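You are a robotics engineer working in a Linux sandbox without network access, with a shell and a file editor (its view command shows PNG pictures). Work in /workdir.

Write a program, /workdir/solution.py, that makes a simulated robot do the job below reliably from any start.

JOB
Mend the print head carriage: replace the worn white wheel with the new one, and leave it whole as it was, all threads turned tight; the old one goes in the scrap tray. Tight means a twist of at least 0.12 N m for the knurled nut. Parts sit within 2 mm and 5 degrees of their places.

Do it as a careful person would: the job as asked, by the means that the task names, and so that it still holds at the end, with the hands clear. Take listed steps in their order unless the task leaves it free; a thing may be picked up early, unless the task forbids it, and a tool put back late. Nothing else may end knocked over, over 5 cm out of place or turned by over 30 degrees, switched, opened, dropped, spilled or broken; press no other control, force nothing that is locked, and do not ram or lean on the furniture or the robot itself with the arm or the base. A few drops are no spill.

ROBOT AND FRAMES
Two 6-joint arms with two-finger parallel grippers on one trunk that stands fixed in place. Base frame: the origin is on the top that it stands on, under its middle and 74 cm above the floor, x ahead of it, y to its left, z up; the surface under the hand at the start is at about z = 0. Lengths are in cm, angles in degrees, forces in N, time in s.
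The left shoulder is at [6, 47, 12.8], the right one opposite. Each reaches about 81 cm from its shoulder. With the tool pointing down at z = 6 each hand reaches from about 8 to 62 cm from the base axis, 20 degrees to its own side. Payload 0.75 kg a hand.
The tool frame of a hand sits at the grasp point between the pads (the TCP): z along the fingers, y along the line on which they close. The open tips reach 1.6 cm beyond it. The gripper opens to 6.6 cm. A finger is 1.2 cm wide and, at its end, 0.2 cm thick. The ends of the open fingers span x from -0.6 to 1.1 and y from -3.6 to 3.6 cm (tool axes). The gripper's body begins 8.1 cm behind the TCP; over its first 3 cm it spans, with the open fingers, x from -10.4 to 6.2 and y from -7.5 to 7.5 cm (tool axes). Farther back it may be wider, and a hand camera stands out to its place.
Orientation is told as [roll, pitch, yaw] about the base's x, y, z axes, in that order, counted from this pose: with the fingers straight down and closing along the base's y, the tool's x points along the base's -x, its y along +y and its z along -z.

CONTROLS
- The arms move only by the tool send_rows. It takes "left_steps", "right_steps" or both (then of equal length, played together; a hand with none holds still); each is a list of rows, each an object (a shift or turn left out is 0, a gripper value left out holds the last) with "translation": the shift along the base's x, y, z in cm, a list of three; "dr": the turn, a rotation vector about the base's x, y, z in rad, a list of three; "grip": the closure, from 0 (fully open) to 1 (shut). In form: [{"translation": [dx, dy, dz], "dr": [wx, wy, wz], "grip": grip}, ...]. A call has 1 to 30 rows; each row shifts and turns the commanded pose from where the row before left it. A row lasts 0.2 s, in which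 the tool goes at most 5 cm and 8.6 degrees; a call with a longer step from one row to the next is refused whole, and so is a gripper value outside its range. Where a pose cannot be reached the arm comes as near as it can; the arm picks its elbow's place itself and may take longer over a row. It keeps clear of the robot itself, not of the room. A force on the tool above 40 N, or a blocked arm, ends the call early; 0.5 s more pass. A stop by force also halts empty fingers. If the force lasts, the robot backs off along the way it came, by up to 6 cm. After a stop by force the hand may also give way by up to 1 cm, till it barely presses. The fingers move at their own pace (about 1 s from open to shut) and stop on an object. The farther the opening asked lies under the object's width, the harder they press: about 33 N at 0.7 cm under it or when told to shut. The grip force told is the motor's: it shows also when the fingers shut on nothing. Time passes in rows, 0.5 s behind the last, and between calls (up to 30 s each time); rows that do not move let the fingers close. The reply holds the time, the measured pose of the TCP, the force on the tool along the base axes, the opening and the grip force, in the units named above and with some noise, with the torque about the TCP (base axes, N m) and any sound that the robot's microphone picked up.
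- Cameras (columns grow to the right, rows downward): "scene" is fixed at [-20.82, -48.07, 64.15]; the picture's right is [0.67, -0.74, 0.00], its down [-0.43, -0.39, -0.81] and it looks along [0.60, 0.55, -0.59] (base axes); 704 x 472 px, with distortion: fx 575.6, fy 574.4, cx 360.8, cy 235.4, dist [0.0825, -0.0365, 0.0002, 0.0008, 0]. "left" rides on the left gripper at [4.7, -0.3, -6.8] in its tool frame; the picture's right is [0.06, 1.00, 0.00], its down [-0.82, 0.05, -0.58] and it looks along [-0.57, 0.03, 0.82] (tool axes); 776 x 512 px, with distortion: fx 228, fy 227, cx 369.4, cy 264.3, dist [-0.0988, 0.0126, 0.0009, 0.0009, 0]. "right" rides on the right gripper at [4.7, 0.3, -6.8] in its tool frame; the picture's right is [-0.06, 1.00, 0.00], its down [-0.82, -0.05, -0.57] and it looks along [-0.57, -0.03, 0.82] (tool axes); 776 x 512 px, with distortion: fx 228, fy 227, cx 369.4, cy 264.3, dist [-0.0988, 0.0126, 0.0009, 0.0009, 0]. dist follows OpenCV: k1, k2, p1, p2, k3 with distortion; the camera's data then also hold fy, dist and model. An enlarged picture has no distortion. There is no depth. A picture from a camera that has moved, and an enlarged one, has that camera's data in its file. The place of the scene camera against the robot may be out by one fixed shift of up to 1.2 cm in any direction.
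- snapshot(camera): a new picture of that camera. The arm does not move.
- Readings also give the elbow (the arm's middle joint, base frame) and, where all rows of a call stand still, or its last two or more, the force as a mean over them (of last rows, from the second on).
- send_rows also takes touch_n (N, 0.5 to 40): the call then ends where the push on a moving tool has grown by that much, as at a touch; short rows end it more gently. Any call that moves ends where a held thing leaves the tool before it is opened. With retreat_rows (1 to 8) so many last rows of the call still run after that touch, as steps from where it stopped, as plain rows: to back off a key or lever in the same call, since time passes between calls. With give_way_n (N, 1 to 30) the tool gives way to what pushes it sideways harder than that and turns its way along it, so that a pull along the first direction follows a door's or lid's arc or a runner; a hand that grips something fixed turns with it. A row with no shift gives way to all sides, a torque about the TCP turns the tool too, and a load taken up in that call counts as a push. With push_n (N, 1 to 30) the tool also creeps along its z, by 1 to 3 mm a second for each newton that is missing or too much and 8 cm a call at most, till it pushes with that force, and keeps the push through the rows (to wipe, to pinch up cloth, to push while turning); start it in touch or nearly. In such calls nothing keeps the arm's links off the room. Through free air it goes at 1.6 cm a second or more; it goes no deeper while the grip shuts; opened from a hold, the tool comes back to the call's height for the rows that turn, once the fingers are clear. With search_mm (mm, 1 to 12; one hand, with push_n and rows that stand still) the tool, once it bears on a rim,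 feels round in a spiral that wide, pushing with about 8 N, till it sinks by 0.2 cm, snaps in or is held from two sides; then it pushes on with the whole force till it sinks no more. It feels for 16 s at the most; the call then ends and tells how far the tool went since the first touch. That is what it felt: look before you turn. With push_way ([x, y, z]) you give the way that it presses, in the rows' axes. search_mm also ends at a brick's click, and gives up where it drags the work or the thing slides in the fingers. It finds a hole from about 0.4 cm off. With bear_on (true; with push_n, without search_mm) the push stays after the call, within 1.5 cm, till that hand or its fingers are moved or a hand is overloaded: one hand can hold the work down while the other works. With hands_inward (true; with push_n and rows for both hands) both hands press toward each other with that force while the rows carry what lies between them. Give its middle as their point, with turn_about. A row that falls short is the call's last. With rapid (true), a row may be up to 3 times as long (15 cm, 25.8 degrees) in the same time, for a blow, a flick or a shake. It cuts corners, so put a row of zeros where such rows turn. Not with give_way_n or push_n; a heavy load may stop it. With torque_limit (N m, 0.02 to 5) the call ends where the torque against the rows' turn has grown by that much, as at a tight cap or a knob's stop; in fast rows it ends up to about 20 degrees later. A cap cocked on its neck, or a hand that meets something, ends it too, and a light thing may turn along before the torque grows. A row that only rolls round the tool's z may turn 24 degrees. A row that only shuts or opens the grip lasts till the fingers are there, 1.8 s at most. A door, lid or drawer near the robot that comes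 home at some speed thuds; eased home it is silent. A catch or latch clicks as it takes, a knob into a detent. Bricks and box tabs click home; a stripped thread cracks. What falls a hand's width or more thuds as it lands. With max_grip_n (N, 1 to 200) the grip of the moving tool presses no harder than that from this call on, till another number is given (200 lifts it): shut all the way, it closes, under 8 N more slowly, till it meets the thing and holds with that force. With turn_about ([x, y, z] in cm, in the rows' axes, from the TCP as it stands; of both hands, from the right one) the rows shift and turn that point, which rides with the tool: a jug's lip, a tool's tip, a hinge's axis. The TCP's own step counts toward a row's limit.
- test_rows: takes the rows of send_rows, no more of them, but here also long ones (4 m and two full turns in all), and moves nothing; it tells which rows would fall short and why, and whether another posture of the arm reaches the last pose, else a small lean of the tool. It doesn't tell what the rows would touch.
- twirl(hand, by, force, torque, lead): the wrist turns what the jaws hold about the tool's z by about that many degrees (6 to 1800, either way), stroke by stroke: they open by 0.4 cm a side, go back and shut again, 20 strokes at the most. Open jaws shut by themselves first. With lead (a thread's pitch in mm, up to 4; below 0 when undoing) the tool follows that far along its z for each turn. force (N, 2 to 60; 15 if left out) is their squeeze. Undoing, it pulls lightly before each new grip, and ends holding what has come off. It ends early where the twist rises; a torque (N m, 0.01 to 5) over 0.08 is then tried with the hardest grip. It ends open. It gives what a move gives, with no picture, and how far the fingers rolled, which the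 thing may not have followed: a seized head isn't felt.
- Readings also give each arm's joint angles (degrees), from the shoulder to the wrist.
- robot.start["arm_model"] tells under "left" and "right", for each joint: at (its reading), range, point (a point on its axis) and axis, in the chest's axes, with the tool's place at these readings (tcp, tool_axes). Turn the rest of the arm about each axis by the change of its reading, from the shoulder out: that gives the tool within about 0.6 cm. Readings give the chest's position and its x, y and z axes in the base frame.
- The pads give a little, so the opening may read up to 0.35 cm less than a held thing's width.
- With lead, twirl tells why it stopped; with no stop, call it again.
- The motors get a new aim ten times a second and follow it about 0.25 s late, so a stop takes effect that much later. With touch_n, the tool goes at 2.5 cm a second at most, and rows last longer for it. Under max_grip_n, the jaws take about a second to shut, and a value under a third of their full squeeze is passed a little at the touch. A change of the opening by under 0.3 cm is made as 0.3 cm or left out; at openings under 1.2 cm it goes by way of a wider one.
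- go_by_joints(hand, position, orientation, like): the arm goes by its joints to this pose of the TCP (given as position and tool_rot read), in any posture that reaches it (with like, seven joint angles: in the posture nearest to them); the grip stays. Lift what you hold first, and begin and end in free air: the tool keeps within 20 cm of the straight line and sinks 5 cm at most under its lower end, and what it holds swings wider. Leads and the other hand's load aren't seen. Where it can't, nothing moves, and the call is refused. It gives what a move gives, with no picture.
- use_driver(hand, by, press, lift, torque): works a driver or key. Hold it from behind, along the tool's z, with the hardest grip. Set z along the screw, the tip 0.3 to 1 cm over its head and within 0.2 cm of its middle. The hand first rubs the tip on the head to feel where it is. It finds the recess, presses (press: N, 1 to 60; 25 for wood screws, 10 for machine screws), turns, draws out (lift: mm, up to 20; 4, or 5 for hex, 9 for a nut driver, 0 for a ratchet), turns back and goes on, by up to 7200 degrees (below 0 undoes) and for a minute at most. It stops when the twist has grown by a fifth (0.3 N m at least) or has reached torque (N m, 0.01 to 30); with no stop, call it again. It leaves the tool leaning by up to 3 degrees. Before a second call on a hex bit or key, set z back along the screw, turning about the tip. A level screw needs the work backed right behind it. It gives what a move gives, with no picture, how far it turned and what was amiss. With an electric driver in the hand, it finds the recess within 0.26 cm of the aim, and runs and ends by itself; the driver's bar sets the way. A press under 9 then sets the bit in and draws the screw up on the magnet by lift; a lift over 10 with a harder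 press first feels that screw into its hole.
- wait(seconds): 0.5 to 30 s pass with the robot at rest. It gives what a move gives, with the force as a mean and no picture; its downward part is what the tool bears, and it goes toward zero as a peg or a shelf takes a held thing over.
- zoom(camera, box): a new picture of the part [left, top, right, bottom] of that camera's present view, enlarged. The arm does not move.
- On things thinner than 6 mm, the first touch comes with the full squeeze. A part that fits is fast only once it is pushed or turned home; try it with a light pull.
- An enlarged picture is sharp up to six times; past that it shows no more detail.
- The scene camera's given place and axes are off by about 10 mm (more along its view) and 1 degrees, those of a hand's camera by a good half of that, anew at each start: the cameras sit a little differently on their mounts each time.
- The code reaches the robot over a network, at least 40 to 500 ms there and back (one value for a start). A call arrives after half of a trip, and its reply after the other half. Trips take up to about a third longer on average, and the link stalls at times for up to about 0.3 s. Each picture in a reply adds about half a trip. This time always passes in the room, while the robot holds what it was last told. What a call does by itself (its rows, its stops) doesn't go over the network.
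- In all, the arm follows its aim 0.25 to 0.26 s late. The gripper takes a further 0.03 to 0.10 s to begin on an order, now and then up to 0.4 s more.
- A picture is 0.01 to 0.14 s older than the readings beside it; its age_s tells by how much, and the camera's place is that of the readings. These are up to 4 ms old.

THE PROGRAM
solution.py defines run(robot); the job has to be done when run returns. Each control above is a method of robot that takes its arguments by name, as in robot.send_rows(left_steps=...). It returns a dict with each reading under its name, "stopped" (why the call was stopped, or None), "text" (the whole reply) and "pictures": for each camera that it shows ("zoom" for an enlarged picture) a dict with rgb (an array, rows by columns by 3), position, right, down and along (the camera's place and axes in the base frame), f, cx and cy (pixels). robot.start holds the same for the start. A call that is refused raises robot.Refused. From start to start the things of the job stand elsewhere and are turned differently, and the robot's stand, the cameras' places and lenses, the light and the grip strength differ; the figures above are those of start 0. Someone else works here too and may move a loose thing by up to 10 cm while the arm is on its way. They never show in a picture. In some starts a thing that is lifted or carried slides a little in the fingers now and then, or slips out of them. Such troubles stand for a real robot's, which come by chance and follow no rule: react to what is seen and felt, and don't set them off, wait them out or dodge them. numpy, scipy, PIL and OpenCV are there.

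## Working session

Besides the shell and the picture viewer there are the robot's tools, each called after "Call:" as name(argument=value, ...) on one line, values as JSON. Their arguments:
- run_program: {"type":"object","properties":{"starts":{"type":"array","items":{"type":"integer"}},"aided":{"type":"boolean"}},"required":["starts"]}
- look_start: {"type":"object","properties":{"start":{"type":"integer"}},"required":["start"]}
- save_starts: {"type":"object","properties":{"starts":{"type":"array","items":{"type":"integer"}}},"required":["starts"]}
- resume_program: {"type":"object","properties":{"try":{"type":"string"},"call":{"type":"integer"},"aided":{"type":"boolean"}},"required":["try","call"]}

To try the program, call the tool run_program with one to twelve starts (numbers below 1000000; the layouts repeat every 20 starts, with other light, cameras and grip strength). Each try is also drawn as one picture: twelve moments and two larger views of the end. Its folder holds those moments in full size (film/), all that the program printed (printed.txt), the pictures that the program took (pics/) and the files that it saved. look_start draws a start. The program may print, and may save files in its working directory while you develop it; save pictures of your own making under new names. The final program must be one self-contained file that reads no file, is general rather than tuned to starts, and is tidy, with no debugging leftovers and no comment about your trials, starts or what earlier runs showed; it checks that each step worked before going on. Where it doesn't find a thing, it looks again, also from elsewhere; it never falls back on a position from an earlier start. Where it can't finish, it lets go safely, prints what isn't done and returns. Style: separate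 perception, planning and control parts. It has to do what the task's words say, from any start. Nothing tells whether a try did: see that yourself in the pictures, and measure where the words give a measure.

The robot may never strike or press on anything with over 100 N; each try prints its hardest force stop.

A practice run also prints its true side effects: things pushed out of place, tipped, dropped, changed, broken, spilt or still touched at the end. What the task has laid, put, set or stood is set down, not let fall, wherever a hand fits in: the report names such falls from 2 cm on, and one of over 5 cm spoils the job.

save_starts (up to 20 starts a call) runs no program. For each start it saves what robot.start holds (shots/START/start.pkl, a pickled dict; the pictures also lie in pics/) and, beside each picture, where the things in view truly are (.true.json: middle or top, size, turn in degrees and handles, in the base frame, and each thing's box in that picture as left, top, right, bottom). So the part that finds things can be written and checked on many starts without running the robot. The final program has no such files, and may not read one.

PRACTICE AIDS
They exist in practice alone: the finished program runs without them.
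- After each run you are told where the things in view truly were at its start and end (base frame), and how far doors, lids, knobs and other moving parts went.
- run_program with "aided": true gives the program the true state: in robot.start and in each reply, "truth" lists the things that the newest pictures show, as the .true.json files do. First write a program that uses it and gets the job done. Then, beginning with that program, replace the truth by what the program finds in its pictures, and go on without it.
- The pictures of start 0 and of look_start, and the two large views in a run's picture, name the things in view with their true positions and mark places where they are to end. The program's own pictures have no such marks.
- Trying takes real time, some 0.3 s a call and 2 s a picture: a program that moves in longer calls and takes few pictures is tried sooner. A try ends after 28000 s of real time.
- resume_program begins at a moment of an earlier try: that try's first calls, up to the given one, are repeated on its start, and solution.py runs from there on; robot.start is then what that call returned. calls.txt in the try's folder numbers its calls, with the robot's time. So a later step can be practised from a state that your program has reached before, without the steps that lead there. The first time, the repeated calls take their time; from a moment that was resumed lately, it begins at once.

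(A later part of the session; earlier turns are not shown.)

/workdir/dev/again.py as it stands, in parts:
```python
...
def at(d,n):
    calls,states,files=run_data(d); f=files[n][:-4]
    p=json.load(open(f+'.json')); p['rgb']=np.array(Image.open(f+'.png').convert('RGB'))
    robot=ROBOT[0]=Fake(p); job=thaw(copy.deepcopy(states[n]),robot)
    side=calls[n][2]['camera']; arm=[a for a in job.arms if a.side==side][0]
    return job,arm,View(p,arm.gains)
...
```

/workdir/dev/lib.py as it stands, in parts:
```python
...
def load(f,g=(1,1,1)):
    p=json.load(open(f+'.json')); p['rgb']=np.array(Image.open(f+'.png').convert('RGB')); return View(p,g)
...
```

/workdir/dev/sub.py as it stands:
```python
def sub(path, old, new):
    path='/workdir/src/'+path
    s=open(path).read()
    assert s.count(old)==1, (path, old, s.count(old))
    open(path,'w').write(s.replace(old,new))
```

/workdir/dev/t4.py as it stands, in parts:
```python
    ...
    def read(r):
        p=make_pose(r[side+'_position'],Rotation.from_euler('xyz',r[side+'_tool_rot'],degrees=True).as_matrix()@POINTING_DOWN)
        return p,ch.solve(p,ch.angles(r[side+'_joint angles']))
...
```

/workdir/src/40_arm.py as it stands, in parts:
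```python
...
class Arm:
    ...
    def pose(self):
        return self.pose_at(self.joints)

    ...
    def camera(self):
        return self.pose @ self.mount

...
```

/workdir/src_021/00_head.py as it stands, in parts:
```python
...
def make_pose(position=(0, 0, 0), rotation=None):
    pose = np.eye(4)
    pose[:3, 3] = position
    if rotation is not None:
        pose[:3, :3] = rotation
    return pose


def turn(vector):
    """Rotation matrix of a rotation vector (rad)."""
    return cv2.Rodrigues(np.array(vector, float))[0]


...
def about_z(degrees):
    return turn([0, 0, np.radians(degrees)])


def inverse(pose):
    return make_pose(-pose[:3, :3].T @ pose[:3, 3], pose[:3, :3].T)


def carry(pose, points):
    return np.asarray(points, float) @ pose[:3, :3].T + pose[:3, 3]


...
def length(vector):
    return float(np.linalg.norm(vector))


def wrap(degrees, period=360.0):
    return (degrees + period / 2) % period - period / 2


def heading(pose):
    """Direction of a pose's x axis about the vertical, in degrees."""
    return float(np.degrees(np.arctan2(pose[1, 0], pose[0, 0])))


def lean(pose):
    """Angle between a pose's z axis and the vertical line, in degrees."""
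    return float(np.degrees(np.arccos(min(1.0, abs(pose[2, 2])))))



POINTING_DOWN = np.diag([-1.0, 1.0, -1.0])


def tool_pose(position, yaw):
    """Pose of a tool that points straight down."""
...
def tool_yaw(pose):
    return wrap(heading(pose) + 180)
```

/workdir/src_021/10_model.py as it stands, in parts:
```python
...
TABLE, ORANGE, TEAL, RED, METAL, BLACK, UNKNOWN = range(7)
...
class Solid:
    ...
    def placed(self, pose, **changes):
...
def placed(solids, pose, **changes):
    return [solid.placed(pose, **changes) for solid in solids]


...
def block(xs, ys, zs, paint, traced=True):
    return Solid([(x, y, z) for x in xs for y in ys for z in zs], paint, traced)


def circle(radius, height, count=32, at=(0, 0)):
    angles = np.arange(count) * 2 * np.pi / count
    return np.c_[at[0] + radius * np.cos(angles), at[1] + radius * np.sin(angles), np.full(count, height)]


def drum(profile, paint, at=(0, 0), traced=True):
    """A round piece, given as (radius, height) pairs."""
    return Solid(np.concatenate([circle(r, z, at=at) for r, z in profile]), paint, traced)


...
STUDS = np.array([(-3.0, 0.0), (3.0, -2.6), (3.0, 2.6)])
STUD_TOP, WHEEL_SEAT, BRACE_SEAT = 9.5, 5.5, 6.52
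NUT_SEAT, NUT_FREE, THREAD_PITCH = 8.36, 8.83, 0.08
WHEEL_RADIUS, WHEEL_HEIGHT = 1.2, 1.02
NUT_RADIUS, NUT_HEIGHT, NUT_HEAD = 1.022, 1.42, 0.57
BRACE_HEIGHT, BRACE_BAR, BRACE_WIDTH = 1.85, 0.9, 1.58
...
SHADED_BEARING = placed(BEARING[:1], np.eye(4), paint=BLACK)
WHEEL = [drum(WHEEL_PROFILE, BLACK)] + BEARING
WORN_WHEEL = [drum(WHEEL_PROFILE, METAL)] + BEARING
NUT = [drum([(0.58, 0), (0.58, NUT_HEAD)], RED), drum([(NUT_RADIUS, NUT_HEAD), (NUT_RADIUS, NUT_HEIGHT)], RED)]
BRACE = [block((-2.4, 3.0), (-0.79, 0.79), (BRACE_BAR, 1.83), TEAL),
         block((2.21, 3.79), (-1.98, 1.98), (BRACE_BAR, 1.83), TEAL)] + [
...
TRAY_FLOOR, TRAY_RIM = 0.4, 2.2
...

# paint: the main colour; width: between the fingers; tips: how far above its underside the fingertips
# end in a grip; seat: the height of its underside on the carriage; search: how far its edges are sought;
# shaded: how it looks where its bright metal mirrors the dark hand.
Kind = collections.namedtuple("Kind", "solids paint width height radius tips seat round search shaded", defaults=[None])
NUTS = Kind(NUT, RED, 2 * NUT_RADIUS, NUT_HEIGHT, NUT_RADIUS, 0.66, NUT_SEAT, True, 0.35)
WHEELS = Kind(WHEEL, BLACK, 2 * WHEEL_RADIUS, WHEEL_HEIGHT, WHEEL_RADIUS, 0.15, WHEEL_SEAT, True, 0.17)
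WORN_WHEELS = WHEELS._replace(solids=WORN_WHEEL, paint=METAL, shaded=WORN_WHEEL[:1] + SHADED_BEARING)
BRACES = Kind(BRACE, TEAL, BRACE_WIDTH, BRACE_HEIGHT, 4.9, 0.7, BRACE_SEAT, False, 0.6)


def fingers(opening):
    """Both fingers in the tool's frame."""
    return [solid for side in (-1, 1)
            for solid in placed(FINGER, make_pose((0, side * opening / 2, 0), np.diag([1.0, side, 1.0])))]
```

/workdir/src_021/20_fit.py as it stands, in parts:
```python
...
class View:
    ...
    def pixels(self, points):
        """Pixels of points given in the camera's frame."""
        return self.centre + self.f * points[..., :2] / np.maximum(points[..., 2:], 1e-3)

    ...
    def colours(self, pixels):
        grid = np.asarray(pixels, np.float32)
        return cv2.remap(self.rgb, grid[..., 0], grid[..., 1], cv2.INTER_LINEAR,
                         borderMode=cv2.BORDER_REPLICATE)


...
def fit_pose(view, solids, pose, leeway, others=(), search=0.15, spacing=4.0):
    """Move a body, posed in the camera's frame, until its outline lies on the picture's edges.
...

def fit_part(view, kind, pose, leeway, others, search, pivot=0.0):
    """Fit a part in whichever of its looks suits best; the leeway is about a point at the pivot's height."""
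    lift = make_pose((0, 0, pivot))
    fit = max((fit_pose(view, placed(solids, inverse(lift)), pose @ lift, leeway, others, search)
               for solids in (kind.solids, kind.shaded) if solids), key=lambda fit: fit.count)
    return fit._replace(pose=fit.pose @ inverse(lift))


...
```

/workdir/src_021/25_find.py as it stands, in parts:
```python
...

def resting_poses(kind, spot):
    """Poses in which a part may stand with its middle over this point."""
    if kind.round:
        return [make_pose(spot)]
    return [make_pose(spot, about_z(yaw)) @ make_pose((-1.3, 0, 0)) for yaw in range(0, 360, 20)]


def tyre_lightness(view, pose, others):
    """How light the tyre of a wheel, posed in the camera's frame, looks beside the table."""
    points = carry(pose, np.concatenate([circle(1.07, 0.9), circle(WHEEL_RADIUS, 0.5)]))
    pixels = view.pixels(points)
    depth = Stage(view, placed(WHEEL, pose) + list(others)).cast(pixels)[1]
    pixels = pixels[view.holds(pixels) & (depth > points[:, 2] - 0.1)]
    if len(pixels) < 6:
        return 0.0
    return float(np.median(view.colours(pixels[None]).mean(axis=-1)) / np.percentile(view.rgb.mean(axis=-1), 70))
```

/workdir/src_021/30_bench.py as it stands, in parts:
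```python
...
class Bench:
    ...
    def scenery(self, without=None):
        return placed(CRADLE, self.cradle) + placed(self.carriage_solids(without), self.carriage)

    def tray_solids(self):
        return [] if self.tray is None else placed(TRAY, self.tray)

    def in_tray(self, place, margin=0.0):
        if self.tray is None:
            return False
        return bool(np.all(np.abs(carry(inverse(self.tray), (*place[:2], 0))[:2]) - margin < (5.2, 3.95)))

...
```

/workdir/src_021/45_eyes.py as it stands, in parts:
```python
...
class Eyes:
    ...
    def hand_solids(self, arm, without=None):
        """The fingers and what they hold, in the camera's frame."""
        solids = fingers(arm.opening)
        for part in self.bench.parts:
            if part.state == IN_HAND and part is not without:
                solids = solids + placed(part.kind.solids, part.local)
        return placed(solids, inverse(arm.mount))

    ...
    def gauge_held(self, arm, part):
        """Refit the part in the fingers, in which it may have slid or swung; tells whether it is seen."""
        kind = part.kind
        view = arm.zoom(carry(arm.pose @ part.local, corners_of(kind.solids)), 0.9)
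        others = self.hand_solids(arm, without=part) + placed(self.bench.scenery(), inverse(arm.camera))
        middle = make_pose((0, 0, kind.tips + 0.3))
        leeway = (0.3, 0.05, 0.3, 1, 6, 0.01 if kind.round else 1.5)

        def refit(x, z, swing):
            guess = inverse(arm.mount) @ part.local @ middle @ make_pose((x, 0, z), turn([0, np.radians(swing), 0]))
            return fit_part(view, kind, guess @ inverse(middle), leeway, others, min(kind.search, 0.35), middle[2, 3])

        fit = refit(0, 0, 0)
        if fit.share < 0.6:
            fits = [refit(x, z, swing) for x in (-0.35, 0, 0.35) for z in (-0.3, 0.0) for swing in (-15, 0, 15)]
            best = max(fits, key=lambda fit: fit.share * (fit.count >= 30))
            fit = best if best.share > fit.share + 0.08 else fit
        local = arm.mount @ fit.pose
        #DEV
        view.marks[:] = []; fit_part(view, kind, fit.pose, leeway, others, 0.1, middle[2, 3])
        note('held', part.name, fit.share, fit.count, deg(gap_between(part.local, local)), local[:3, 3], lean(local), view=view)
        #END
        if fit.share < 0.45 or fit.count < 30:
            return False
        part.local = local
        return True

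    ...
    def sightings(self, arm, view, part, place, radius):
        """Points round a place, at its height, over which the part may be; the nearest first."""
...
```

```bash
cd /workdir; grep -E "examine|===|DROP|TROUBLE|held" runs/022_start56/notes.txt | awk '$1>=830' | cut -c1-150 | head -70
```

```text
832 1234s examine nut 3 0.38 29 [ 47.04 -11.44   0.07]
832 1234s examine failed nut 3 [array([ 46.91, -11.54,   0.  ])]
835 1241s examine nut 3 0.17 21 [ 47.25 -15.66  -0.  ]
835 1241s examine nut 3 0.12 12 [49.02 -7.42 -0.02]
835 1241s examine failed nut 3 [array([ 47.61, -16.01,   0.  ]), array([48.65, -7.19,  0.  ])]
836 1241s examine failed nut 3 []
839 1244s examine failed nut 3 []
844 1252s examine nut 3 0.09 9 [ 34.28 -37.27   0.07]
844 1252s examine failed nut 3 [array([ 34.2 , -37.11,   0.  ])]
847 1254s examine nut 3 0.10 11 [ 34.39 -37.05   0.  ]
847 1254s examine failed nut 3 [array([ 34.21, -37.1 ,   0.  ])]
847 1254s TROUBLE find nut 3 nut 3 is nowhere to be seen
848 1255s === take off the brace
875 1281s TROUBLE take off the brace the brace does not come off its studs
877 1284s === take off the brace
908 1307s === set aside the brace
916 1314s TROUBLE set aside the brace there is no room on the table for the brace
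917 1316s === set aside the brace
922 1322s DROP the brace 3 13 0.00 
923 1322s TROUBLE set aside the brace the brace slipped out of the fingers
925 1324s === find the brace
929 1327s examine the brace 0.09 21 [ 24.99 -34.82  -0.01]
929 1327s examine the brace 0.10 23 [ 27.58 -44.85  -0.  ]
929 1327s examine failed the brace [array([ 26.33, -35.58,   0.  ]), array([ 26.34, -44.35,   0.  ])]
932 1332s examine the brace 0.07 19 [ 25.85 -37.75   0.01]
932 1332s examine the brace 0.09 17 [ 24.1  -44.47   0.01]
932 1332s examine failed the brace [array([ 26.2, -36.1,   0. ]), array([ 25.65, -44.38,   0.  ])]
935 1336s examine the brace 0.21 55 [48.31 -8.7   0.03]
935 1336s examine failed the brace [array([50.06, -8.56,  0.  ])]
938 1341s examine the brace 0.21 58 [ 51.49 -10.12  -0.01]
938 1341s examine failed the brace [array([ 52.95, -10.53,   0.  ])]
941 1345s examine the brace 0.44 98 [18.4  -2.46 -0.02]
941 1345s examine failed the brace [array([18.03,  0.03,  0.  ])]
944 1349s examine the brace 0.63 155 [17.56  0.48  0.04]
944 1349s === pick out the match of the new wheel
947 1355s === take off the worn wheel
985 1388s === scrap the worn wheel
990 1393s held the worn wheel 0.84 367 [ 0.4  0.1 -1.5 -0.  -1.   0. ] [0.35 0.01 1.64] 1.22
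991 1396s DROP the worn wheel 0 12 0.00 
998 1406s examine the worn wheel 0.93 197 [36.92 11.03  0.61]
998 1406s === pick up the new wheel
1002 1410s examine the new wheel 0.99 316 [ 28.36 -11.61   0.14]
1004 1417s examine the new wheel 0.79 252 [ 28.24 -11.75   0.28]
1007 1420s examine the new wheel 0.72 221 [ 28.21 -11.67   0.14]
1012 1425s === put on the new wheel
1013 1428s DROP the new wheel 1 10 0.00 
1016 1430s TROUBLE put on the new wheel the new wheel slipped out of the fingers
1018 1433s === find the new wheel
1027 1447s examine the new wheel 0.83 244 [ 28.6  -11.13   0.03]
1027 1447s === pick up the new wheel
1031 1452s examine the new wheel 0.88 297 [ 28.4  -11.19   0.05]
1033 1455s examine the new wheel 0.98 336 [ 28.33 -11.33   0.13]
1037 1458s examine the new wheel 0.96 328 [ 28.32 -11.33   0.11]
1044 1466s === put on the new wheel
1049 1481s TROUBLE put on the new wheel the cradle is not seen where it should be
1050 1483s === put on the new wheel
1055 1493s held the new wheel 0.90 469 [-0.4  0.2  0.5 -0.  -0.7 -0. ] [0.11 0.02 1.95] 24.63
1068 1510s held the new wheel 0.99 521 [ 0.1 -0.  -0.1  0.1  0.3  0. ] [0.12 0.02 1.95] 24.33
1081 1521s held the new wheel 1.00 527 [ 0. -0. -0.  0. -0.  0.] [0.12 0.02 1.94] 24.34
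1110 1547s === seat the new wheel
1112 1549s === pick up the brace
1116 1553s examine the brace 0.85 198 [17.62  0.31 -0.03]
1118 1557s examine the brace 0.74 154 [17.6   0.3   0.09]
1123 1569s examine the brace 0.90 120 [17.57  0.3   0.11]
1133 1587s TROUBLE pick up the brace the fingers did not close on the brace
1135 1592s === pick up the brace
1139 1595s examine the brace 0.68 64 [25.4   7.42 -0.11]
1141 1598s examine the brace 0.43 117 [25.28  7.08 -0.24]
1141 1598s examine failed the brace [array([23.73,  7.14,  0.  ])]
1141 1598s TROUBLE pick up the brace the brace is not where it was
```

```bash
cd /workdir; grep -E "examine|DROP|truth" runs/022_start56/notes.txt | awk '$1<830' | grep -v failed | awk '{s=$0} /DROP/||/truth/||($5+0>0.45)||($6+0>0.45&&$6+0<=1){print substr(s,1,230)}' | head -24; echo; grep -E "examine|DROP|truth" runs/022_start74/notes.txt | head -12 | cut -c1-200; echo; grep -E "examine|DROP|truth" runs/022_start49/notes.txt | tail -8| cut -c1-260; ls runs/022_start56/v11[3-9]*examine* runs/022_start49/v08*
```

```text
26 24s    truth wheel[28.4, -11.6, 0.5] t0 wheel[32.0, 2.6, 6.0] t0 wheel[32.0, -2.6, 6.0] t0 brace[29.0, 0.0, 7.4] t0 d nut[26.0, 0.0, 9.1] t0 d nut[32.0, 2.6, 9.1] t0 d nut[32.0, -2.6, 9.1] t0 wheel[26.0, 0.0, 6.0] t0
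106 145s examine nut 1 0.87 110 [ 21.05 -11.91   0.15]
185 265s DROP nut 2 0 8 0.00 
188 268s    truth wheel[28.4, -11.6, 0.5] t0 wheel[31.9, 2.6, 6.0] t0 wheel[32.0, -2.6, 6.0] t0 brace[28.9, 0.0, 7.4] t0 d nut[21.0, -12.1, 0.7] t0 d nut[32.0, 2.6, 9.1] t0 d nut[32.0, -2.6, 9.5] t0 wheel[26.0, 0.0, 6.0] t0
214 305s examine nut 2 0.10 9 [ 34.28 -37.39   0.04]
217 308s examine nut 2 0.12 14 [ 34.47 -37.17  -0.01]
223 316s    truth wheel[28.4, -11.6, 0.5] t0 wheel[31.9, 2.6, 6.0] t0 wheel[32.0, -2.6, 6.0] t0 brace[28.9, 0.0, 7.4] t0 d nut[21.0, -12.1, 0.7] t0 d nut[32.0, 2.6, 9.1] t0 d nut[32.0, -2.6, 9.5] t0 wheel[26.0, 0.0, 6.0] t0
228 322s examine nut 2 0.21 12 [38.55 -1.01  0.01]
247 357s examine nut 2 0.39 29 [ 47.01 -11.5    0.06]
250 364s examine nut 2 0.17 21 [ 47.41 -15.96   0.01]
250 364s examine nut 2 0.16 17 [48.41 -7.41  0.01]
263 386s examine nut 2 0.18 15 [ 34.15 -37.47   0.01]
266 388s examine nut 2 0.09 10 [ 34.27 -37.37   0.06]
272 396s    truth wheel[28.4, -11.6, 0.5] t0 wheel[31.9, 2.6, 6.0] t0 wheel[32.0, -2.6, 6.0] t0 brace[28.9, 0.0, 7.4] t0 d nut[21.0, -12.1, 0.7] t0 d nut[32.0, 2.6, 9.1] t0 d nut[32.0, -2.6, 9.5] t0 wheel[26.0, 0.0, 6.0] t0
277 403s examine nut 2 0.24 13 [38.39 -1.12  0.01]
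302 436s examine nut 2 0.39 30 [ 47.02 -11.48   0.05]
305 443s examine nut 2 0.14 18 [ 47.34 -15.92   0.01]
305 443s examine nut 2 0.19 19 [48.38 -7.34  0.01]
318 465s examine nut 2 0.16 14 [ 34.16 -37.43  -0.01]
321 467s examine nut 2 0.12 13 [ 34.36 -37.16   0.  ]
327 475s    truth wheel[28.4, -11.6, 0.5] t0 wheel[31.9, 2.6, 6.0] t0 wheel[32.0, -2.6, 6.0] t0 brace[28.9, 0.0, 7.4] t0 d nut[21.0, -12.1, 0.7] t0 d nut[32.0, 2.6, 9.1] t0 d nut[32.0, -2.6, 9.5] t0 wheel[26.0, 0.0, 6.0] t0
332 482s examine nut 2 0.20 12 [38.5  -1.11  0.01]
353 511s examine nut 2 0.35 27 [ 47.03 -11.48   0.05]
356 518s examine nut 2 0.15 19 [ 47.28 -15.97   0.01]

26 23s    truth wheel[19.4, -11.9, 0.5] t0 wheel[32.0, -2.4, 6.0] t0 wheel[32.0, -7.6, 6.0] t0 brace[29.0, -5.0, 7.4] t0 d nut[26.0, -5.0, 9.1] t0 d nut[32.0, -2.4, 9.1] t0 d nut[32.0, -7.6, 9.1] t0 w
29 25s examine the new wheel 0.90 243 [ 20.44 -12.45   0.22]
108 143s DROP nut 1 3 14 0.00 
114 150s examine nut 1 0.32 41 [ 15.8  -11.79  -0.11]
114 150s examine failed nut 1 [array([ 15.85, -11.61,   0.  ])]
115 152s    truth wheel[19.4, -11.9, 0.5] t0 wheel[32.0, -2.4, 6.0] t0 wheel[32.0, -7.6, 6.0] t0 brace[29.0, -5.0, 7.4] t0 d nut[15.1, -10.9, 1.1] t90 d nut[32.0, -2.4, 9.1] t0 d nut[32.0, -7.6, 9.1] 
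119 155s examine nut 1 0.32 28 [ 15.9  -11.92  -0.02]
119 155s examine failed nut 1 [array([ 15.84, -11.7 ,   0.  ])]
122 158s examine nut 1 0.29 33 [ 15.89 -11.74  -0.02]
122 158s examine failed nut 1 [array([ 15.83, -11.53,   0.  ])]
125 160s examine nut 1 0.32 26 [ 15.81 -11.88  -0.07]
125 160s examine failed nut 1 [array([ 15.86, -11.65,   0.  ])]

673 854s examine the new wheel 0.86 293 [ 20.96 -14.42   0.21]
675 855s examine the new wheel 0.82 272 [ 20.95 -14.43   0.18]
680 867s DROP the new wheel 6 30 0.00 
686 872s    truth wheel[20.6, -15.2, 1.2] t90 wheel[27.0, 2.5, 6.0] t0 wheel[27.0, -2.6, 6.0] t0 brace[24.0, 0.0, 7.4] t0 d nut[13.6, -14.6, 0.7] t0 d nut[14.8, 11.5, 0.7] t0 d nut[28.4, -14.5, 0.7] t0 wheel[21.0, -0.1, 6.0] t0
724 931s    truth wheel[20.6, -15.2, 1.2] t90 wheel[27.0, 2.5, 6.0] t0 wheel[27.0, -2.6, 6.0] t0 brace[24.0, 0.0, 7.4] t0 d nut[13.6, -14.6, 0.7] t0 d nut[14.8, 11.5, 0.7] t0 d nut[28.4, -14.5, 0.7] t0 wheel[21.0, -0.1, 6.0] t0
761 992s    truth wheel[20.6, -15.2, 1.2] t90 wheel[27.0, 2.5, 6.0] t0 wheel[27.0, -2.6, 6.0] t0 brace[24.0, 0.0, 7.4] t0 d nut[13.6, -14.6, 0.7] t0 d nut[14.8, 11.5, 0.7] t0 d nut[28.4, -14.5, 0.7] t0 wheel[21.0, -0.1, 6.0] t0
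799 1054s    truth wheel[20.6, -15.2, 1.2] t90 wheel[27.0, 2.5, 6.0] t0 wheel[27.0, -2.6, 6.0] t0 brace[24.0, 0.0, 7.4] t0 d nut[13.6, -14.6, 0.7] t0 d nut[14.8, 11.5, 0.7] t0 d nut[28.4, -14.5, 0.7] t0 wheel[21.0, -0.1, 6.0] t0
837 1116s    truth wheel[20.6, -15.2, 1.2] t90 wheel[27.0, 2.5, 6.0] t0 wheel[27.0, -2.6, 6.0] t0 brace[24.0, 0.0, 7.4] t0 d nut[13.6, -14.6, 0.7] t0 d nut[14.8, 11.5, 0.7] t0 d nut[28.4, -14.5, 0.7] t0 wheel[21.0, -0.1, 6.0] t0
runs/022_start49/v0801_inspect.jpg
runs/022_start49/v0803_inspect.jpg
runs/022_start49/v0805_scan.jpg
runs/022_start49/v0807_scan.jpg
runs/022_start49/v0809_scan.jpg
runs/022_start49/v0811_scan.jpg
runs/022_start49/v0813_scan.jpg
runs/022_start49/v0815_scan.jpg
runs/022_start49/v0817_scan.jpg
runs/022_start49/v0821_scan.jpg
runs/022_start49/v0824_scan.jpg
runs/022_start49/v0827_scan.jpg
runs/022_start49/v0830_scan.jpg
runs/022_start49/v0833_scan.jpg
runs/022_start49/v0836_scan.jpg
runs/022_start49/v0839_inspect.jpg
runs/022_start49/v0841_inspect.jpg
runs/022_start49/v0843_scan.jpg
runs/022_start49/v0845_scan.jpg
runs/022_start49/v0847_scan.jpg
runs/022_start49/v0849_scan.jpg
runs/022_start49/v0851_scan.jpg
runs/022_start49/v0853_scan.jpg
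runs/022_start49/v0855_scan.jpg
runs/022_start49/v0859_scan.jpg
runs/022_start49/v0862_scan.jpg
runs/022_start49/v0865_scan.jpg
runs/022_start49/v0868_scan.jpg
runs/022_start49/v0871_scan.jpg
runs/022_start49/v0874_scan.jpg
runs/022_start56/v1139_examine.jpg
runs/022_start56/v1141_examine.jpg
runs/022_start56/v1146_examine.jpg
runs/022_start56/v1150_examine.jpg
runs/022_start56/v1153_examine.jpg
runs/022_start56/v1160_examine.jpg
runs/022_start56/v1164_examine.jpg
runs/022_start56/v1169_examine.jpg
runs/022_start56/v1173_examine.jpg
runs/022_start56/v1176_examine.jpg
runs/022_start56/v1181_examine.jpg
runs/022_start56/v1189_examine.jpg
```

```bash
cd /workdir; grep -E "truth" runs/022_start56/notes.txt | awk '{print $1, $0}' | grep -o "^[0-9]* \|[a-z ]*\[[^]]*\] t\(18\|17\|9\)[0-9]*" | tr '\n' ' ' | cut -c1-600; echo; grep -E "examine nut 3|examine the brace" runs/022_start56/notes.txt | awk '($5+0>0.42&&$5+0<1)||($6+0>0.42&&$6+0<=1)' | cut -c1-100; grep scan runs/022_start49/notes.txt | awk '$1>686 && $1<724' | cut -c1-70; cat dev/mont.py
```

```text
26  188  223  272  327  378  433  569   d nut[27.7, 10.0, 1.1] t90 610   d nut[27.7, 10.0, 1.1] t90 656   d nut[27.7, 10.0, 1.1] t90 702   d nut[27.7, 10.0, 1.1] t90 752   d nut[27.7, 10.0, 1.1] t90 802   d nut[27.7, 10.0, 1.1] t90 925   d nut[27.7, 10.0, 1.1] t90  d nut[17.4, -3.5, 0.7] t180 998   d nut[27.7, 10.0, 1.1] t90  d nut[17.4, -3.5, 0.7] t180 1018   d nut[27.7, 10.0, 1.1] t90  d nut[17.4, -3.5, 0.7] t180 1027   d nut[27.7, 10.0, 1.1] t90  d nut[17.4, -3.5, 0.7] t180 1112   d nut[27.7, 10.0, 1.1] t90  d nut[17.4, -3.5, 0.7] t180 1135   brace[25.3, 7.3, 1.2] t172  d nut[27.7, 10.0, 1.

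594 872s examine nut 3 0.45 35 [ 46.96 -11.47   0.05]
941 1345s examine the brace 0.44 98 [18.4  -2.46 -0.02]
944 1349s examine the brace 0.63 155 [17.56  0.48  0.04]
1116 1553s examine the brace 0.85 198 [17.62  0.31 -0.03]
1118 1557s examine the brace 0.74 154 [17.6   0.3   0.09]
1123 1569s examine the brace 0.90 120 [17.57  0.3   0.11]
1139 1595s examine the brace 0.68 64 [25.4   7.42 -0.11]
1141 1598s examine the brace 0.43 117 [25.28  7.08 -0.24]
1146 1606s examine the brace 0.76 157 [25.44  7.18 -0.54]
1150 1610s examine the brace 0.74 211 [25.44  7.01 -0.4 ]
1160 1633s examine the brace 0.54 129 [25.31  7.21 -0.04]
1164 1638s examine the brace 0.46 101 [25.37  7.35 -0.15]
1169 1644s examine the brace 0.82 174 [25.51  7.16 -0.38]
1173 1648s examine the brace 0.61 155 [25.38  7.17 -0.54]
1176 1660s examine the brace 0.86 146 [25.3   6.98 -0.42]
1181 1666s examine the brace 0.71 116 [25.24  7.02 -0.44]
1189 1677s examine the brace 0.54 117 [22.13  5.66 -0.32]
693 881s scan [20.86  0.37] tray [26.93 13.28]
695 884s scan [29.86  0.37] tray [26.52 13.24]
697 887s scan [20.86  9.37] tray None
699 889s scan [12.    0.37] tray None
701 891s scan [20.86 -8.63] tray None
703 894s scan [16. 10.] tray None
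705 897s scan [ 16. -10.] tray None
708 907s scan [34. 10.] tray [26.57 13.14]
711 913s scan [ 34. -10.] tray None
714 918s scan [16. 30.] tray [26.74 12.42]
717 921s scan [ 16. -30.] tray None
720 925s scan [34. 30.] tray None
723 930s scan [ 34. -30.] tray None
import sys,cv2,numpy as np
out=sys.argv[1]; cols=int(sys.argv[2]); sc=float(sys.argv[3]); fs=sys.argv[4:]
ims=[]
for f in fs:
    im=cv2.imread(f); im=cv2.resize(im,(int(776*sc),int(512*sc)),interpolation=cv2.INTER_AREA)
    cv2.putText(im,'/'.join(f.split('/')[-3:]).replace('pics/','')[-34:-4],(3,14),0,0.45,(0,255,255),1); ims.append(im)
while len(ims)%cols: ims.append(np.zeros_like(ims[0]))
cv2.imwrite(out,np.vstack([np.hstack(ims[i:i+cols]) for i in range(0,len(ims),cols)]))
```

```bash
cd /workdir; r=runs/022_start56; python3 dev/mont.py view/m2.png 3 0.6 runs/022_start74/v0131_examine.jpg runs/022_start49/v0701_scan.jpg runs/022_start49/v0705_scan.jpg $r/v1123_examine.jpg $r/v1176_examine.jpg $r/v1118_examine.jpg
```

```text
(no output)
```

View /workdir/view/m2.png

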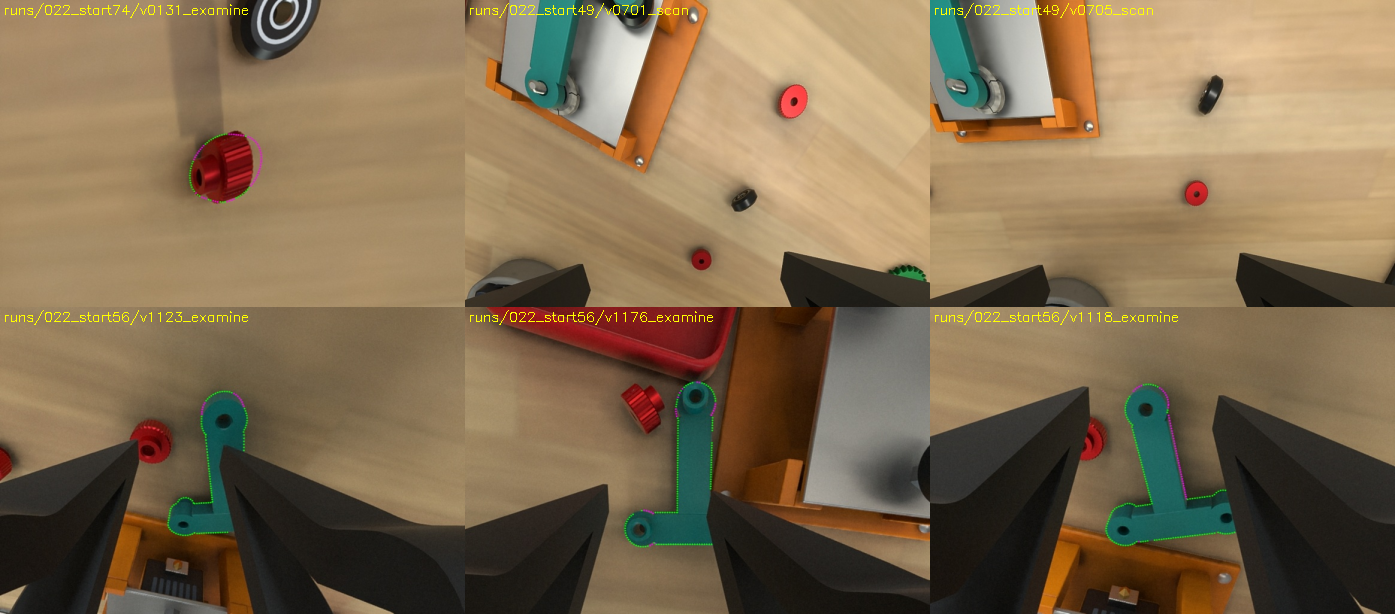

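```bash
cd /workdir; cat > /tmp/e.py <<'E'
exec(open('/workdir/dev/sub.py').read())
M='10_model.py'
sub(M,'''BRACE = [block(''','''NUT_BORE = [drum([(0.23, z - 0.002), (0.23, z + 0.002)], BLACK) for z in (0, NUT_HEIGHT)]
BRACE = [block(''')
sub(M,'''# paint: the main colour; width: between the fingers; tips: how far above its underside the fingertips
# end in a grip; seat: the height of its underside on the carriage; search: how far its edges are sought;
# shaded: how it looks where its bright metal mirrors the dark hand.
Kind = collections.namedtuple("Kind", "solids paint width height radius tips seat round search shaded", defaults=[None])
NUTS = Kind(NUT, RED, 2 * NUT_RADIUS, NUT_HEIGHT, NUT_RADIUS, 0.66, NUT_SEAT, True, 0.35)
WHEELS = Kind(WHEEL, BLACK, 2 * WHEEL_RADIUS, WHEEL_HEIGHT, WHEEL_RADIUS, 0.15, WHEEL_SEAT, True, 0.17)
WORN_WHEELS = WHEELS._replace(solids=WORN_WHEEL, paint=METAL, shaded=WORN_WHEEL[:1] + SHADED_BEARING)
BRACES = Kind(BRACE, TEAL, BRACE_WIDTH, BRACE_HEIGHT, 4.9, 0.7, BRACE_SEAT, False, 0.6)
''','''# paint: the main colour; width: between the fingers; tips: how far above its underside the fingertips
# end in a grip; seat: the height of its underside on the carriage; search: how far its edges are sought;
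# stances: how it can rest with its middle over the origin, upright first;
# shaded: how it looks where its bright metal mirrors the dark hand.
Kind = collections.namedtuple("Kind", "solids paint width height radius tips seat round search stances shaded",
                              defaults=[None])
NUTS = Kind(NUT, RED, 2 * NUT_RADIUS, NUT_HEIGHT, NUT_RADIUS, 0.66, NUT_SEAT, True, 0.35,
            [np.eye(4), tipped((-0.85, 0, NUT_RADIUS), 90), tipped((0, 0, NUT_HEIGHT), 180)])
WHEELS = Kind(WHEEL, BLACK, 2 * WHEEL_RADIUS, WHEEL_HEIGHT, WHEEL_RADIUS, 0.15, WHEEL_SEAT, True, 0.17,
              [np.eye(4), tipped((-WHEEL_HEIGHT / 2, 0, WHEEL_RADIUS), 90)])
WORN_WHEELS = WHEELS._replace(solids=WORN_WHEEL, paint=METAL, shaded=WORN_WHEEL[:1] + SHADED_BEARING)
BRACES = Kind(BRACE, TEAL, BRACE_WIDTH, BRACE_HEIGHT, 4.9, 0.7, BRACE_SEAT, False, 0.6,
              [make_pose((-1.3, 0, 0)), tipped((1.3, 0, BRACE_HEIGHT), 180)])
''')
H='00_head.py'
sub(H,'''def inverse(pose):''','''def tipped(position, degrees):
    """A pose that is turned about the y axis."""
    return make_pose(position, turn([0, np.radians(degrees), 0]))


def inverse(pose):''')
sub(H,'''


POINTING_DOWN''','''

POINTING_DOWN''')
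sub(H,'''    return wrap(heading(pose) + 180)
''','''    return wrap(heading(pose) + 180)

''')
F='20_fit.py'
sub(F,'''def fit_part(view, kind, pose, leeway, others, search, pivot=0.0):
    """Fit a part in whichever of its looks suits best; the leeway is about a point at the pivot's height."""
    lift = make_pose((0, 0, pivot))
    fit = max((fit_pose(view, placed(solids, inverse(lift)), pose @ lift, leeway, others, search)
               for solids in (kind.solids, kind.shaded) if solids), key=lambda fit: fit.count)
    return fit._replace(pose=fit.pose @ inverse(lift))
''','''def fit_part(view, kind, pose, leeway, others, search, pivot=np.eye(4)):
    """Fit a part in whichever of its looks suits best; the leeway is about a pivot, posed in the part's frame."""
    fit = max((fit_pose(view, placed(solids, inverse(pivot)), pose @ pivot, leeway, others, search)
               for solids in (kind.solids, kind.shaded) if solids), key=lambda fit: fit.count)
    return fit._replace(pose=fit.pose @ inverse(pivot))
''')
F='25_find.py'
sub(F,'''def resting_poses(kind, spot):
    """Poses in which a part may stand with its middle over this point."""
    if kind.round:
        return [make_pose(spot)]
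    return [make_pose(spot, about_z(yaw)) @ make_pose((-1.3, 0, 0)) for yaw in range(0, 360, 20)]
''','''def fit_resting(view, kind, stance, ground, others):
    """Fit a part that rests in a stance, turned any way, near the origin of a level frame (in the camera's)."""
    yaws, play = ([0], 0.01) if kind.round and lean(stance) < 45 else (range(0, 360, 20), 10)
    fit = max((fit_part(view, kind, ground @ make_pose(rotation=about_z(yaw)) @ stance,
                        (0.6, 0.6, 0.02, 0.1, 0.1, play), others, kind.search, inverse(stance))
               for yaw in yaws), key=lambda fit: fit.share)
    if kind is NUTS:
        kind = kind._replace(solids=NUT + NUT_BORE)
    return fit_part(view, kind, fit.pose, (0.3, 0.3, 0.4, 0.5, 0.5, 0.3 * play), others, 0.1, inverse(stance))
''')
Y='45_eyes.py'
sub(Y,'''            guess = inverse(arm.mount) @ part.local @ middle @ make_pose((x, 0, z), turn([0, np.radians(swing), 0]))
            return fit_part(view, kind, guess @ inverse(middle), leeway, others, min(kind.search, 0.35), middle[2, 3])
''','''            guess = inverse(arm.mount) @ part.local @ middle @ tipped((x, 0, z), swing) @ inverse(middle)
            return fit_part(view, kind, guess, leeway, others, min(kind.search, 0.35), middle)
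''')
sub(Y,"others, 0.1, middle[2, 3])","others, 0.1, middle)")
E
python3 /tmp/e.py
cat > dev/t32.py <<'E'
exec(open('/workdir/dev/again.py').read())
import re,time
from multiprocessing import Pool
def one(a):
    d,n,name,pos=a
    job,arm,view=at(d,n); part=[p for p in job.bench.parts if p.name==name][0]; kind=part.kind
    tc=inverse(arm.camera); z0=TRAY_FLOOR*job.bench.in_tray(pos); place=np.r_[pos[:2],z0]
    others=job.eyes.hand_solids(arm)+placed(job.bench.scenery()+job.bench.tray_solids(),tc)
    sp=job.eyes.sightings(arm,view,part,place,kind.radius+2.5)
    if not sp: sp=[place]
    out=[]; t=time.process_time()
    for s in kind.stances:
        f=fit_resting(view,kind,s,tc@make_pose(sp[0]),others); g=arm.camera@f.pose@inverse(s)
        out.append((f.share,f.count,g[2,3]-z0))
    ray=arm.camera[:3,3]-place
    return d[5:],n,name,out,length(ray),np.degrees(np.arccos(ray[2]/length(ray))),time.process_time()-t
def jobs(dirs):
    for d in dirs:
        seen=set()
        for l in open(d+'/notes.txt'):
            m=re.match(r'(\d+) \S+ examine (nut \d|the [a-z ]+?) ([\d.]+) (\d+) \[(.*)\]',l)
            if m and float(m[3])>0.5 and m[1] not in seen: seen.add(m[1]); yield d,int(m[1]),m[2],np.array(m[5].split(),float)
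if __name__=='__main__':
    QUIET[0]=True
    R=Pool(os.cpu_count()).map(one,list(jobs(sorted(glob.glob('runs/020*')))),8)
    pickle.dump(R,open('/tmp/st.pkl','wb'))
    for d,n,name,pos in [('runs/022_start74',n,'nut 1',(15.8,-11.7)) for n in(114,119,122,125,131)]+[('runs/022_start56',n,'nut 3',(17.4,-3.5)) for n in(1116,1118,1123)]+[('runs/022_start56',n,'the brace',(25.3,7.2)) for n in(1139,1141,1146,1150,1160,1169,1173,1176,1181)]+[('runs/022_start49',n,'the new wheel',(20.9,-15.)) for n in(701,705)]:
        r=one((d,n,name,np.array(pos))); print(r[:3],np.array(r[3]).round(2).tolist(),'%.0f %.0f %.1f'%r[4:])
E
nproc; time python3 dev/t32.py; python3 - <<'E'
import pickle,numpy as np
R=pickle.load(open('/tmp/st.pkl','rb'))
for key in('nut','brace','new','worn'):
    X=[r for r in R if key in r[2]]; A=np.array([r[3] for r in X]); print(key,len(X),'t',np.mean([r[6] for r in X]).round(2))
    for s in range(A.shape[1]): print('  stance',s,'share',np.percentile(A[:,s,0],[0,5,50,95,100]).round(2),'dz',np.percentile(A[:,s,2],[0,5,50,95,100]).round(2))
    sc=A[:,:,0]-0.5*np.abs(A[:,:,2]); print('  margin',np.percentile(sc[:,:1]-sc[:,1:],[0,2,10,50],axis=0).round(2).T.tolist())
E
```

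```text
2
('022_start74', 114, 'nut 1') [[0.26, 41.0, -0.11], [0.72, 99.0, 0.36], [0.23, 36.0, 0.29]] 14 27 0.3
('022_start74', 119, 'nut 1') [[0.26, 28.0, -0.02], [0.64, 56.0, 0.11], [0.23, 24.0, 0.16]] 28 10 0.3
('022_start74', 122, 'nut 1') [[0.24, 33.0, -0.02], [0.76, 75.0, 0.41], [0.21, 29.0, 0.18]] 22 10 0.3
('022_start74', 125, 'nut 1') [[0.27, 26.0, -0.07], [0.83, 60.0, -0.1], [0.34, 32.0, -0.01]] 30 24 0.3
('022_start74', 131, 'nut 1') [[0.38, 42.0, -0.05], [0.77, 81.0, 0.02], [0.36, 39.0, 0.03]] 31 26 0.3
('022_start56', 1116, 'nut 3') [[0.64, 42.0, -0.2], [0.41, 27.0, -0.04], [0.56, 37.0, -0.08]] 24 16 0.2
('022_start56', 1118, 'nut 3') [[0.94, 30.0, -0.03], [0.57, 23.0, 0.01], [0.97, 30.0, 0.02]] 18 27 0.2
('022_start56', 1123, 'nut 3') [[0.8, 48.0, -0.3], [0.52, 31.0, -0.08], [0.8, 47.0, 0.15]] 12 29 0.2
('022_start56', 1139, 'the brace') [[0.68, 64.0, -0.1], [0.34, 45.0, -0.07]] 20 24 0.7
('022_start56', 1141, 'the brace') [[0.43, 117.0, -0.23], [0.38, 101.0, 0.19]] 12 31 1.1
('022_start56', 1146, 'the brace') [[0.76, 158.0, -0.54], [0.37, 76.0, 0.12]] 24 7 1.0
('022_start56', 1150, 'the brace') [[0.75, 213.0, -0.4], [0.77, 215.0, 0.35]] 19 5 1.0
('022_start56', 1160, 'the brace') [[0.55, 130.0, -0.04], [0.62, 131.0, 0.02]] 37 12 0.9
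('022_start56', 1169, 'the brace') [[0.82, 174.0, -0.37], [0.84, 178.0, 0.3]] 28 2 0.9
('022_start56', 1173, 'the brace') [[0.61, 156.0, -0.53], [0.75, 169.0, 0.12]] 22 4 1.0
('022_start56', 1176, 'the brace') [[0.86, 146.0, -0.42], [0.79, 134.0, 0.35]] 15 8 1.0
('022_start56', 1181, 'the brace') [[0.71, 117.0, -0.43], [0.68, 111.0, 0.4]] 12 3 1.0
('022_start49', 701, 'the new wheel') [[0.04, 2.0, 0.0], [0.27, 8.0, -0.0]] 30 15 0.1
('022_start49', 705, 'the new wheel') [[0.08, 10.0, -0.02], [0.36, 12.0, 0.0]] 29 11 0.2
nut 144 t 0.34
  stance 0 share [0.47 0.54 0.7  0.78 0.79] dz [-0.24 -0.16  0.1   0.23  0.31]
  stance 1 share [0.27 0.28 0.33 0.39 0.57] dz [-0.1  -0.02  0.06  0.17  0.38]
  stance 2 share [0.27 0.29 0.53 0.75 0.76] dz [-0.22 -0.16  0.23  0.63  0.69]
  margin [[0.05, 0.13, 0.19, 0.34], [-0.13, -0.09, 0.04, 0.29]]
brace 48 t 0.88
  stance 0 share [0.63 0.71 0.77 0.94 0.97] dz [-0.08 -0.05  0.06  0.25  0.33]
  stance 1 share [0.42 0.45 0.64 0.94 0.98] dz [0.06 0.22 0.67 1.05 1.17]
  margin [[0.07, 0.28, 0.34, 0.42]]
new 51 t 0.33
  stance 0 share [0.53 0.69 0.81 0.99 1.  ] dz [-0.02  0.06  0.18  0.37  0.48]
  stance 1 share [0.17 0.22 0.31 0.38 0.43] dz [-0.32 -0.18 -0.03  0.07  0.33]
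  margin [[0.18, 0.27, 0.34, 0.45]]
worn 12 t 0.63
  stance 0 share [0.82 0.83 0.91 0.98 0.98] dz [0.15 0.15 0.18 0.24 0.27]
  stance 1 share [0.19 0.19 0.21 0.24 0.24] dz [-0.39 -0.37 -0.27 -0.07 -0.05]
  margin [[0.56, 0.58, 0.67, 0.74]]
real	1m22.159s
user	2m25.828s
sys	0m2.479s
```

```bash
cd /workdir; cat > dev/t33.py <<'E'
exec(open('/workdir/dev/again.py').read())
import re
QUIET[0]=True; ims=[]
R=[r for r in pickle.load(open('/tmp/st.pkl','rb')) if 'nut' in r[2]]
sel=[R[i] for i in (0,3,4,5,17,29,41,53,65,77)]
L=[('runs/'+r[0],r[1],r[2],None) for r in sel]+[('runs/022_start56',n,'nut 3',(17.4,-3.5)) for n in(1116,1123)]
for d,n,name,pos in L:
    job,arm,view=at(d,n); part=[p for p in job.bench.parts if p.name==name][0]; kind=part.kind; tc=inverse(arm.camera)
    place=np.r_[part.local[:2,3] if pos is None else pos,0]
    others=job.eyes.hand_solids(arm)+placed(job.bench.scenery()+job.bench.tray_solids(),tc)
    sp=job.eyes.sightings(arm,view,part,place,3.5) or [place]
    s=kind.stances[0 if pos is None else 2]
    f=fit_resting(view,kind,s,tc@make_pose(sp[0]),others); view.marks[:]=view.marks[-1:]
    c=view.pixels(carry(f.pose,(0,0,1.0))); h=1.5*view.f/f.pose[2,3]
    im=np.ascontiguousarray(view.rgb.clip(0,255).astype(np.uint8)[:,:,::-1]); k=130/h
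    im=cv2.warpAffine(im,np.array([[k,0,130-k*c[0]],[0,k,130-k*c[1]]]),(260,260),flags=cv2.INTER_CUBIC)
    for px,_,_,hit in view.marks:
        for p,hh in zip(px,hit): cv2.circle(im,tuple(np.round((p-c)*k+130).astype(int)),1,(0,255,0) if hh else (255,0,255),-1)
    ims.append(im)
cv2.imwrite('view/m3.png',np.vstack([np.hstack(ims[:6]),np.hstack(ims[6:])]))
E
python3 dev/t33.py
```

```text
(no output)
```

View /workdir/view/m3.png

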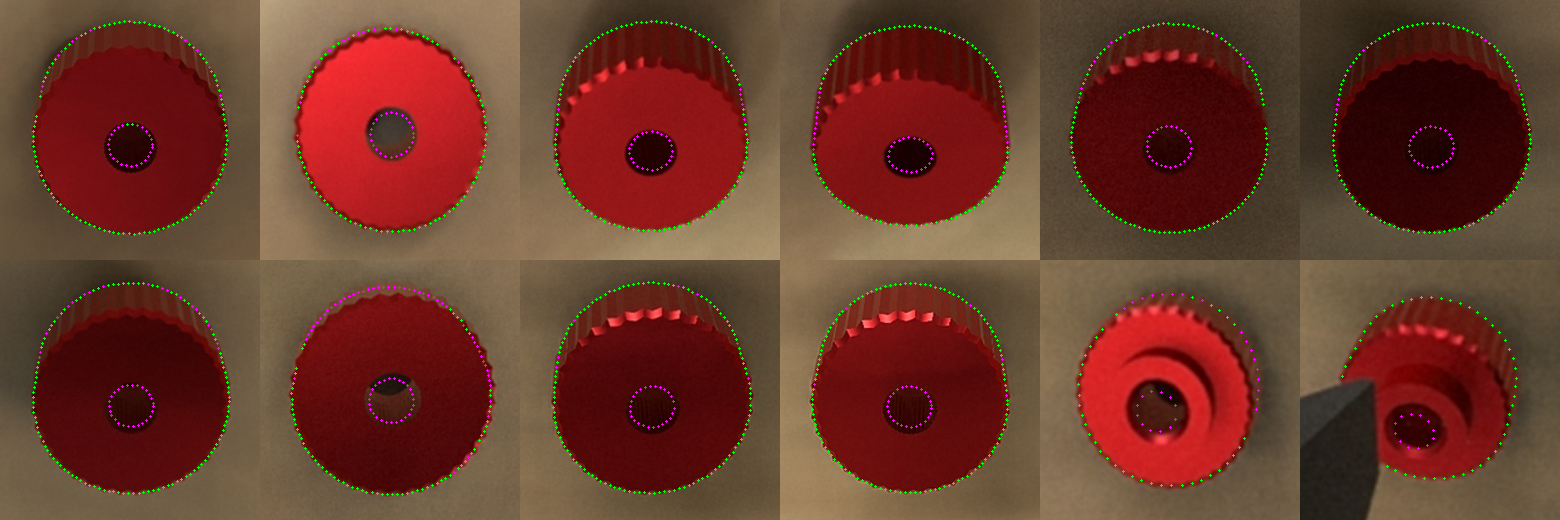

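```bash
cd /workdir; cat > /tmp/e.py <<'E'
exec(open('/workdir/dev/sub.py').read())
sub('10_model.py','''NUT_BORE = [drum([(0.23, z - 0.002), (0.23, z + 0.002)], BLACK) for z in (0, NUT_HEIGHT)]
''','')
sub('25_find.py','''    if kind is NUTS:
        kind = kind._replace(solids=NUT + NUT_BORE)
''','')
sub('25_find.py','''def tyre_lightness(''','''def bore_contrast(view, kind, pose):
    """How well the bores stand out on the near side of a part that is posed in the camera's frame."""
    height = kind.height * (pose[:3, 2] @ pose[:3, 3] < 0)
    hole, face = [view.colours(view.pixels(carry(pose, [circle(radius, height, at=middle) for middle in
                                                        ([(0, 0)] if kind.round else STUDS)])))
                  for radius in (0.18, 0.43)]
    differences = np.linalg.norm(hole - np.median(face, axis=1, keepdims=True), axis=-1)
    return float(np.percentile(differences, 25, axis=1).sum())


def tyre_lightness(''')
s=open('/workdir/dev/t32.py').read()
s=s.replace("out.append((f.share,f.count,g[2,3]-z0))","out.append((f.share,f.count,g[2,3]-z0,bore_contrast(view,kind,f.pose)))").replace("sorted(glob.glob('runs/020*'))","sorted(glob.glob('runs/020*')+glob.glob('runs/019*'))")
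open('/workdir/dev/t32.py','w').write(s)
E
python3 /tmp/e.py; python3 dev/t32.py | grep start56; cat > dev/t34.py <<'E'
import pickle,numpy as np
R=pickle.load(open('/tmp/st.pkl','rb'))
for key in('nut','brace'):
    X=[r for r in R if key in r[2]]; A=np.array([r[3] for r in X]); ang=np.array([r[5] for r in X]); print(key,len(X))
    ratio=(A[:,-1,3]+1)/(A[:,0,3]+1); sc=A[:,:,0]-0.5*np.abs(A[:,:,2])
    for lo,hi in((0,8),(8,15),(15,22),(22,60)):
        m=(ang>=lo)&(ang<hi)
        if m.any(): print('  angle',lo,hi,m.sum(),'ratio',np.percentile(ratio[m],[50,90,98,100]).round(2),'c_up',np.percentile(A[m,0,3],[0,10,50]).round(0),'margin',np.percentile(sc[m,0]-sc[m,-1],[0,5,50]).round(2),'side',np.percentile(sc[m,0]-sc[m,1],[0,5]).round(2))
E
python3 dev/t34.py
```

```text
('022_start56', 1116, 'nut 3') [[0.72, 39.0, -0.18, 105.03], [0.46, 27.0, -0.04, 5.31], [0.69, 37.0, -0.08, 139.03]] 24 16 0.2
('022_start56', 1118, 'nut 3') [[1.0, 29.0, -0.05, 3.32], [0.74, 23.0, 0.0, 5.23], [1.0, 29.0, 0.04, 2.93]] 18 27 0.2
('022_start56', 1123, 'nut 3') [[1.0, 48.0, -0.29, 33.11], [0.61, 31.0, -0.08, 5.61], [1.0, 47.0, 0.15, 82.84]] 12 29 0.2
('022_start56', 1139, 'the brace') [[0.68, 64.0, -0.1, 70.0], [0.34, 45.0, -0.07, 25.73]] 20 24 0.8
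('022_start56', 1141, 'the brace') [[0.43, 117.0, -0.23, 18.3], [0.38, 101.0, 0.19, 173.26]] 12 31 1.2
('022_start56', 1146, 'the brace') [[0.76, 158.0, -0.54, 134.45], [0.37, 76.0, 0.12, 40.15]] 24 7 1.0
('022_start56', 1150, 'the brace') [[0.75, 213.0, -0.4, 126.63], [0.77, 215.0, 0.35, 216.88]] 19 5 1.0
('022_start56', 1160, 'the brace') [[0.55, 130.0, -0.04, 258.71], [0.62, 131.0, 0.02, 201.02]] 37 12 1.0
('022_start56', 1169, 'the brace') [[0.82, 174.0, -0.37, 119.77], [0.84, 178.0, 0.3, 189.41]] 28 2 1.0
('022_start56', 1173, 'the brace') [[0.61, 156.0, -0.53, 116.31], [0.75, 169.0, 0.12, 169.78]] 22 4 1.0
('022_start56', 1176, 'the brace') [[0.86, 146.0, -0.42, 65.58], [0.79, 134.0, 0.35, 66.74]] 15 8 1.0
('022_start56', 1181, 'the brace') [[0.71, 117.0, -0.43, 58.22], [0.68, 111.0, 0.4, 77.02]] 12 3 1.0
nut 257
  angle 0 8 21 ratio [0.82 0.93 0.94 0.94] c_up [36. 47. 68.] margin [-0.    0.09  0.16] side [0.28 0.41]
  angle 8 15 57 ratio [0.34 0.65 0.69 0.74] c_up [ 6. 38. 66.] margin [-0.15 -0.13  0.06] side [0.09 0.17]
  angle 15 22 158 ratio [0.11 0.18 0.24 0.3 ] c_up [14. 20. 34.] margin [0.08 0.2  0.4 ] side [0.21 0.28]
  angle 22 60 21 ratio [0.08 0.18 0.23 0.26] c_up [11. 20. 42.] margin [0.24 0.25 0.29] side [0.18 0.37]
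brace 86
  angle 0 8 5 ratio [0.37 0.42 0.43 0.43] c_up [311. 317. 333.] margin [0.36 0.37 0.41] side [0.36 0.37]
  angle 8 15 22 ratio [0.27 0.38 0.39 0.4 ] c_up [265. 279. 319.] margin [0.07 0.1  0.35] side [0.07 0.1 ]
  angle 15 22 43 ratio [0.04 0.12 0.15 0.2 ] c_up [249. 261. 302.] margin [0.27 0.28 0.43] side [0.27 0.28]
  angle 22 60 16 ratio [0.04 0.07 0.07 0.07] c_up [253. 258. 293.] margin [0.32 0.34 0.41] side [0.32 0.34]
```

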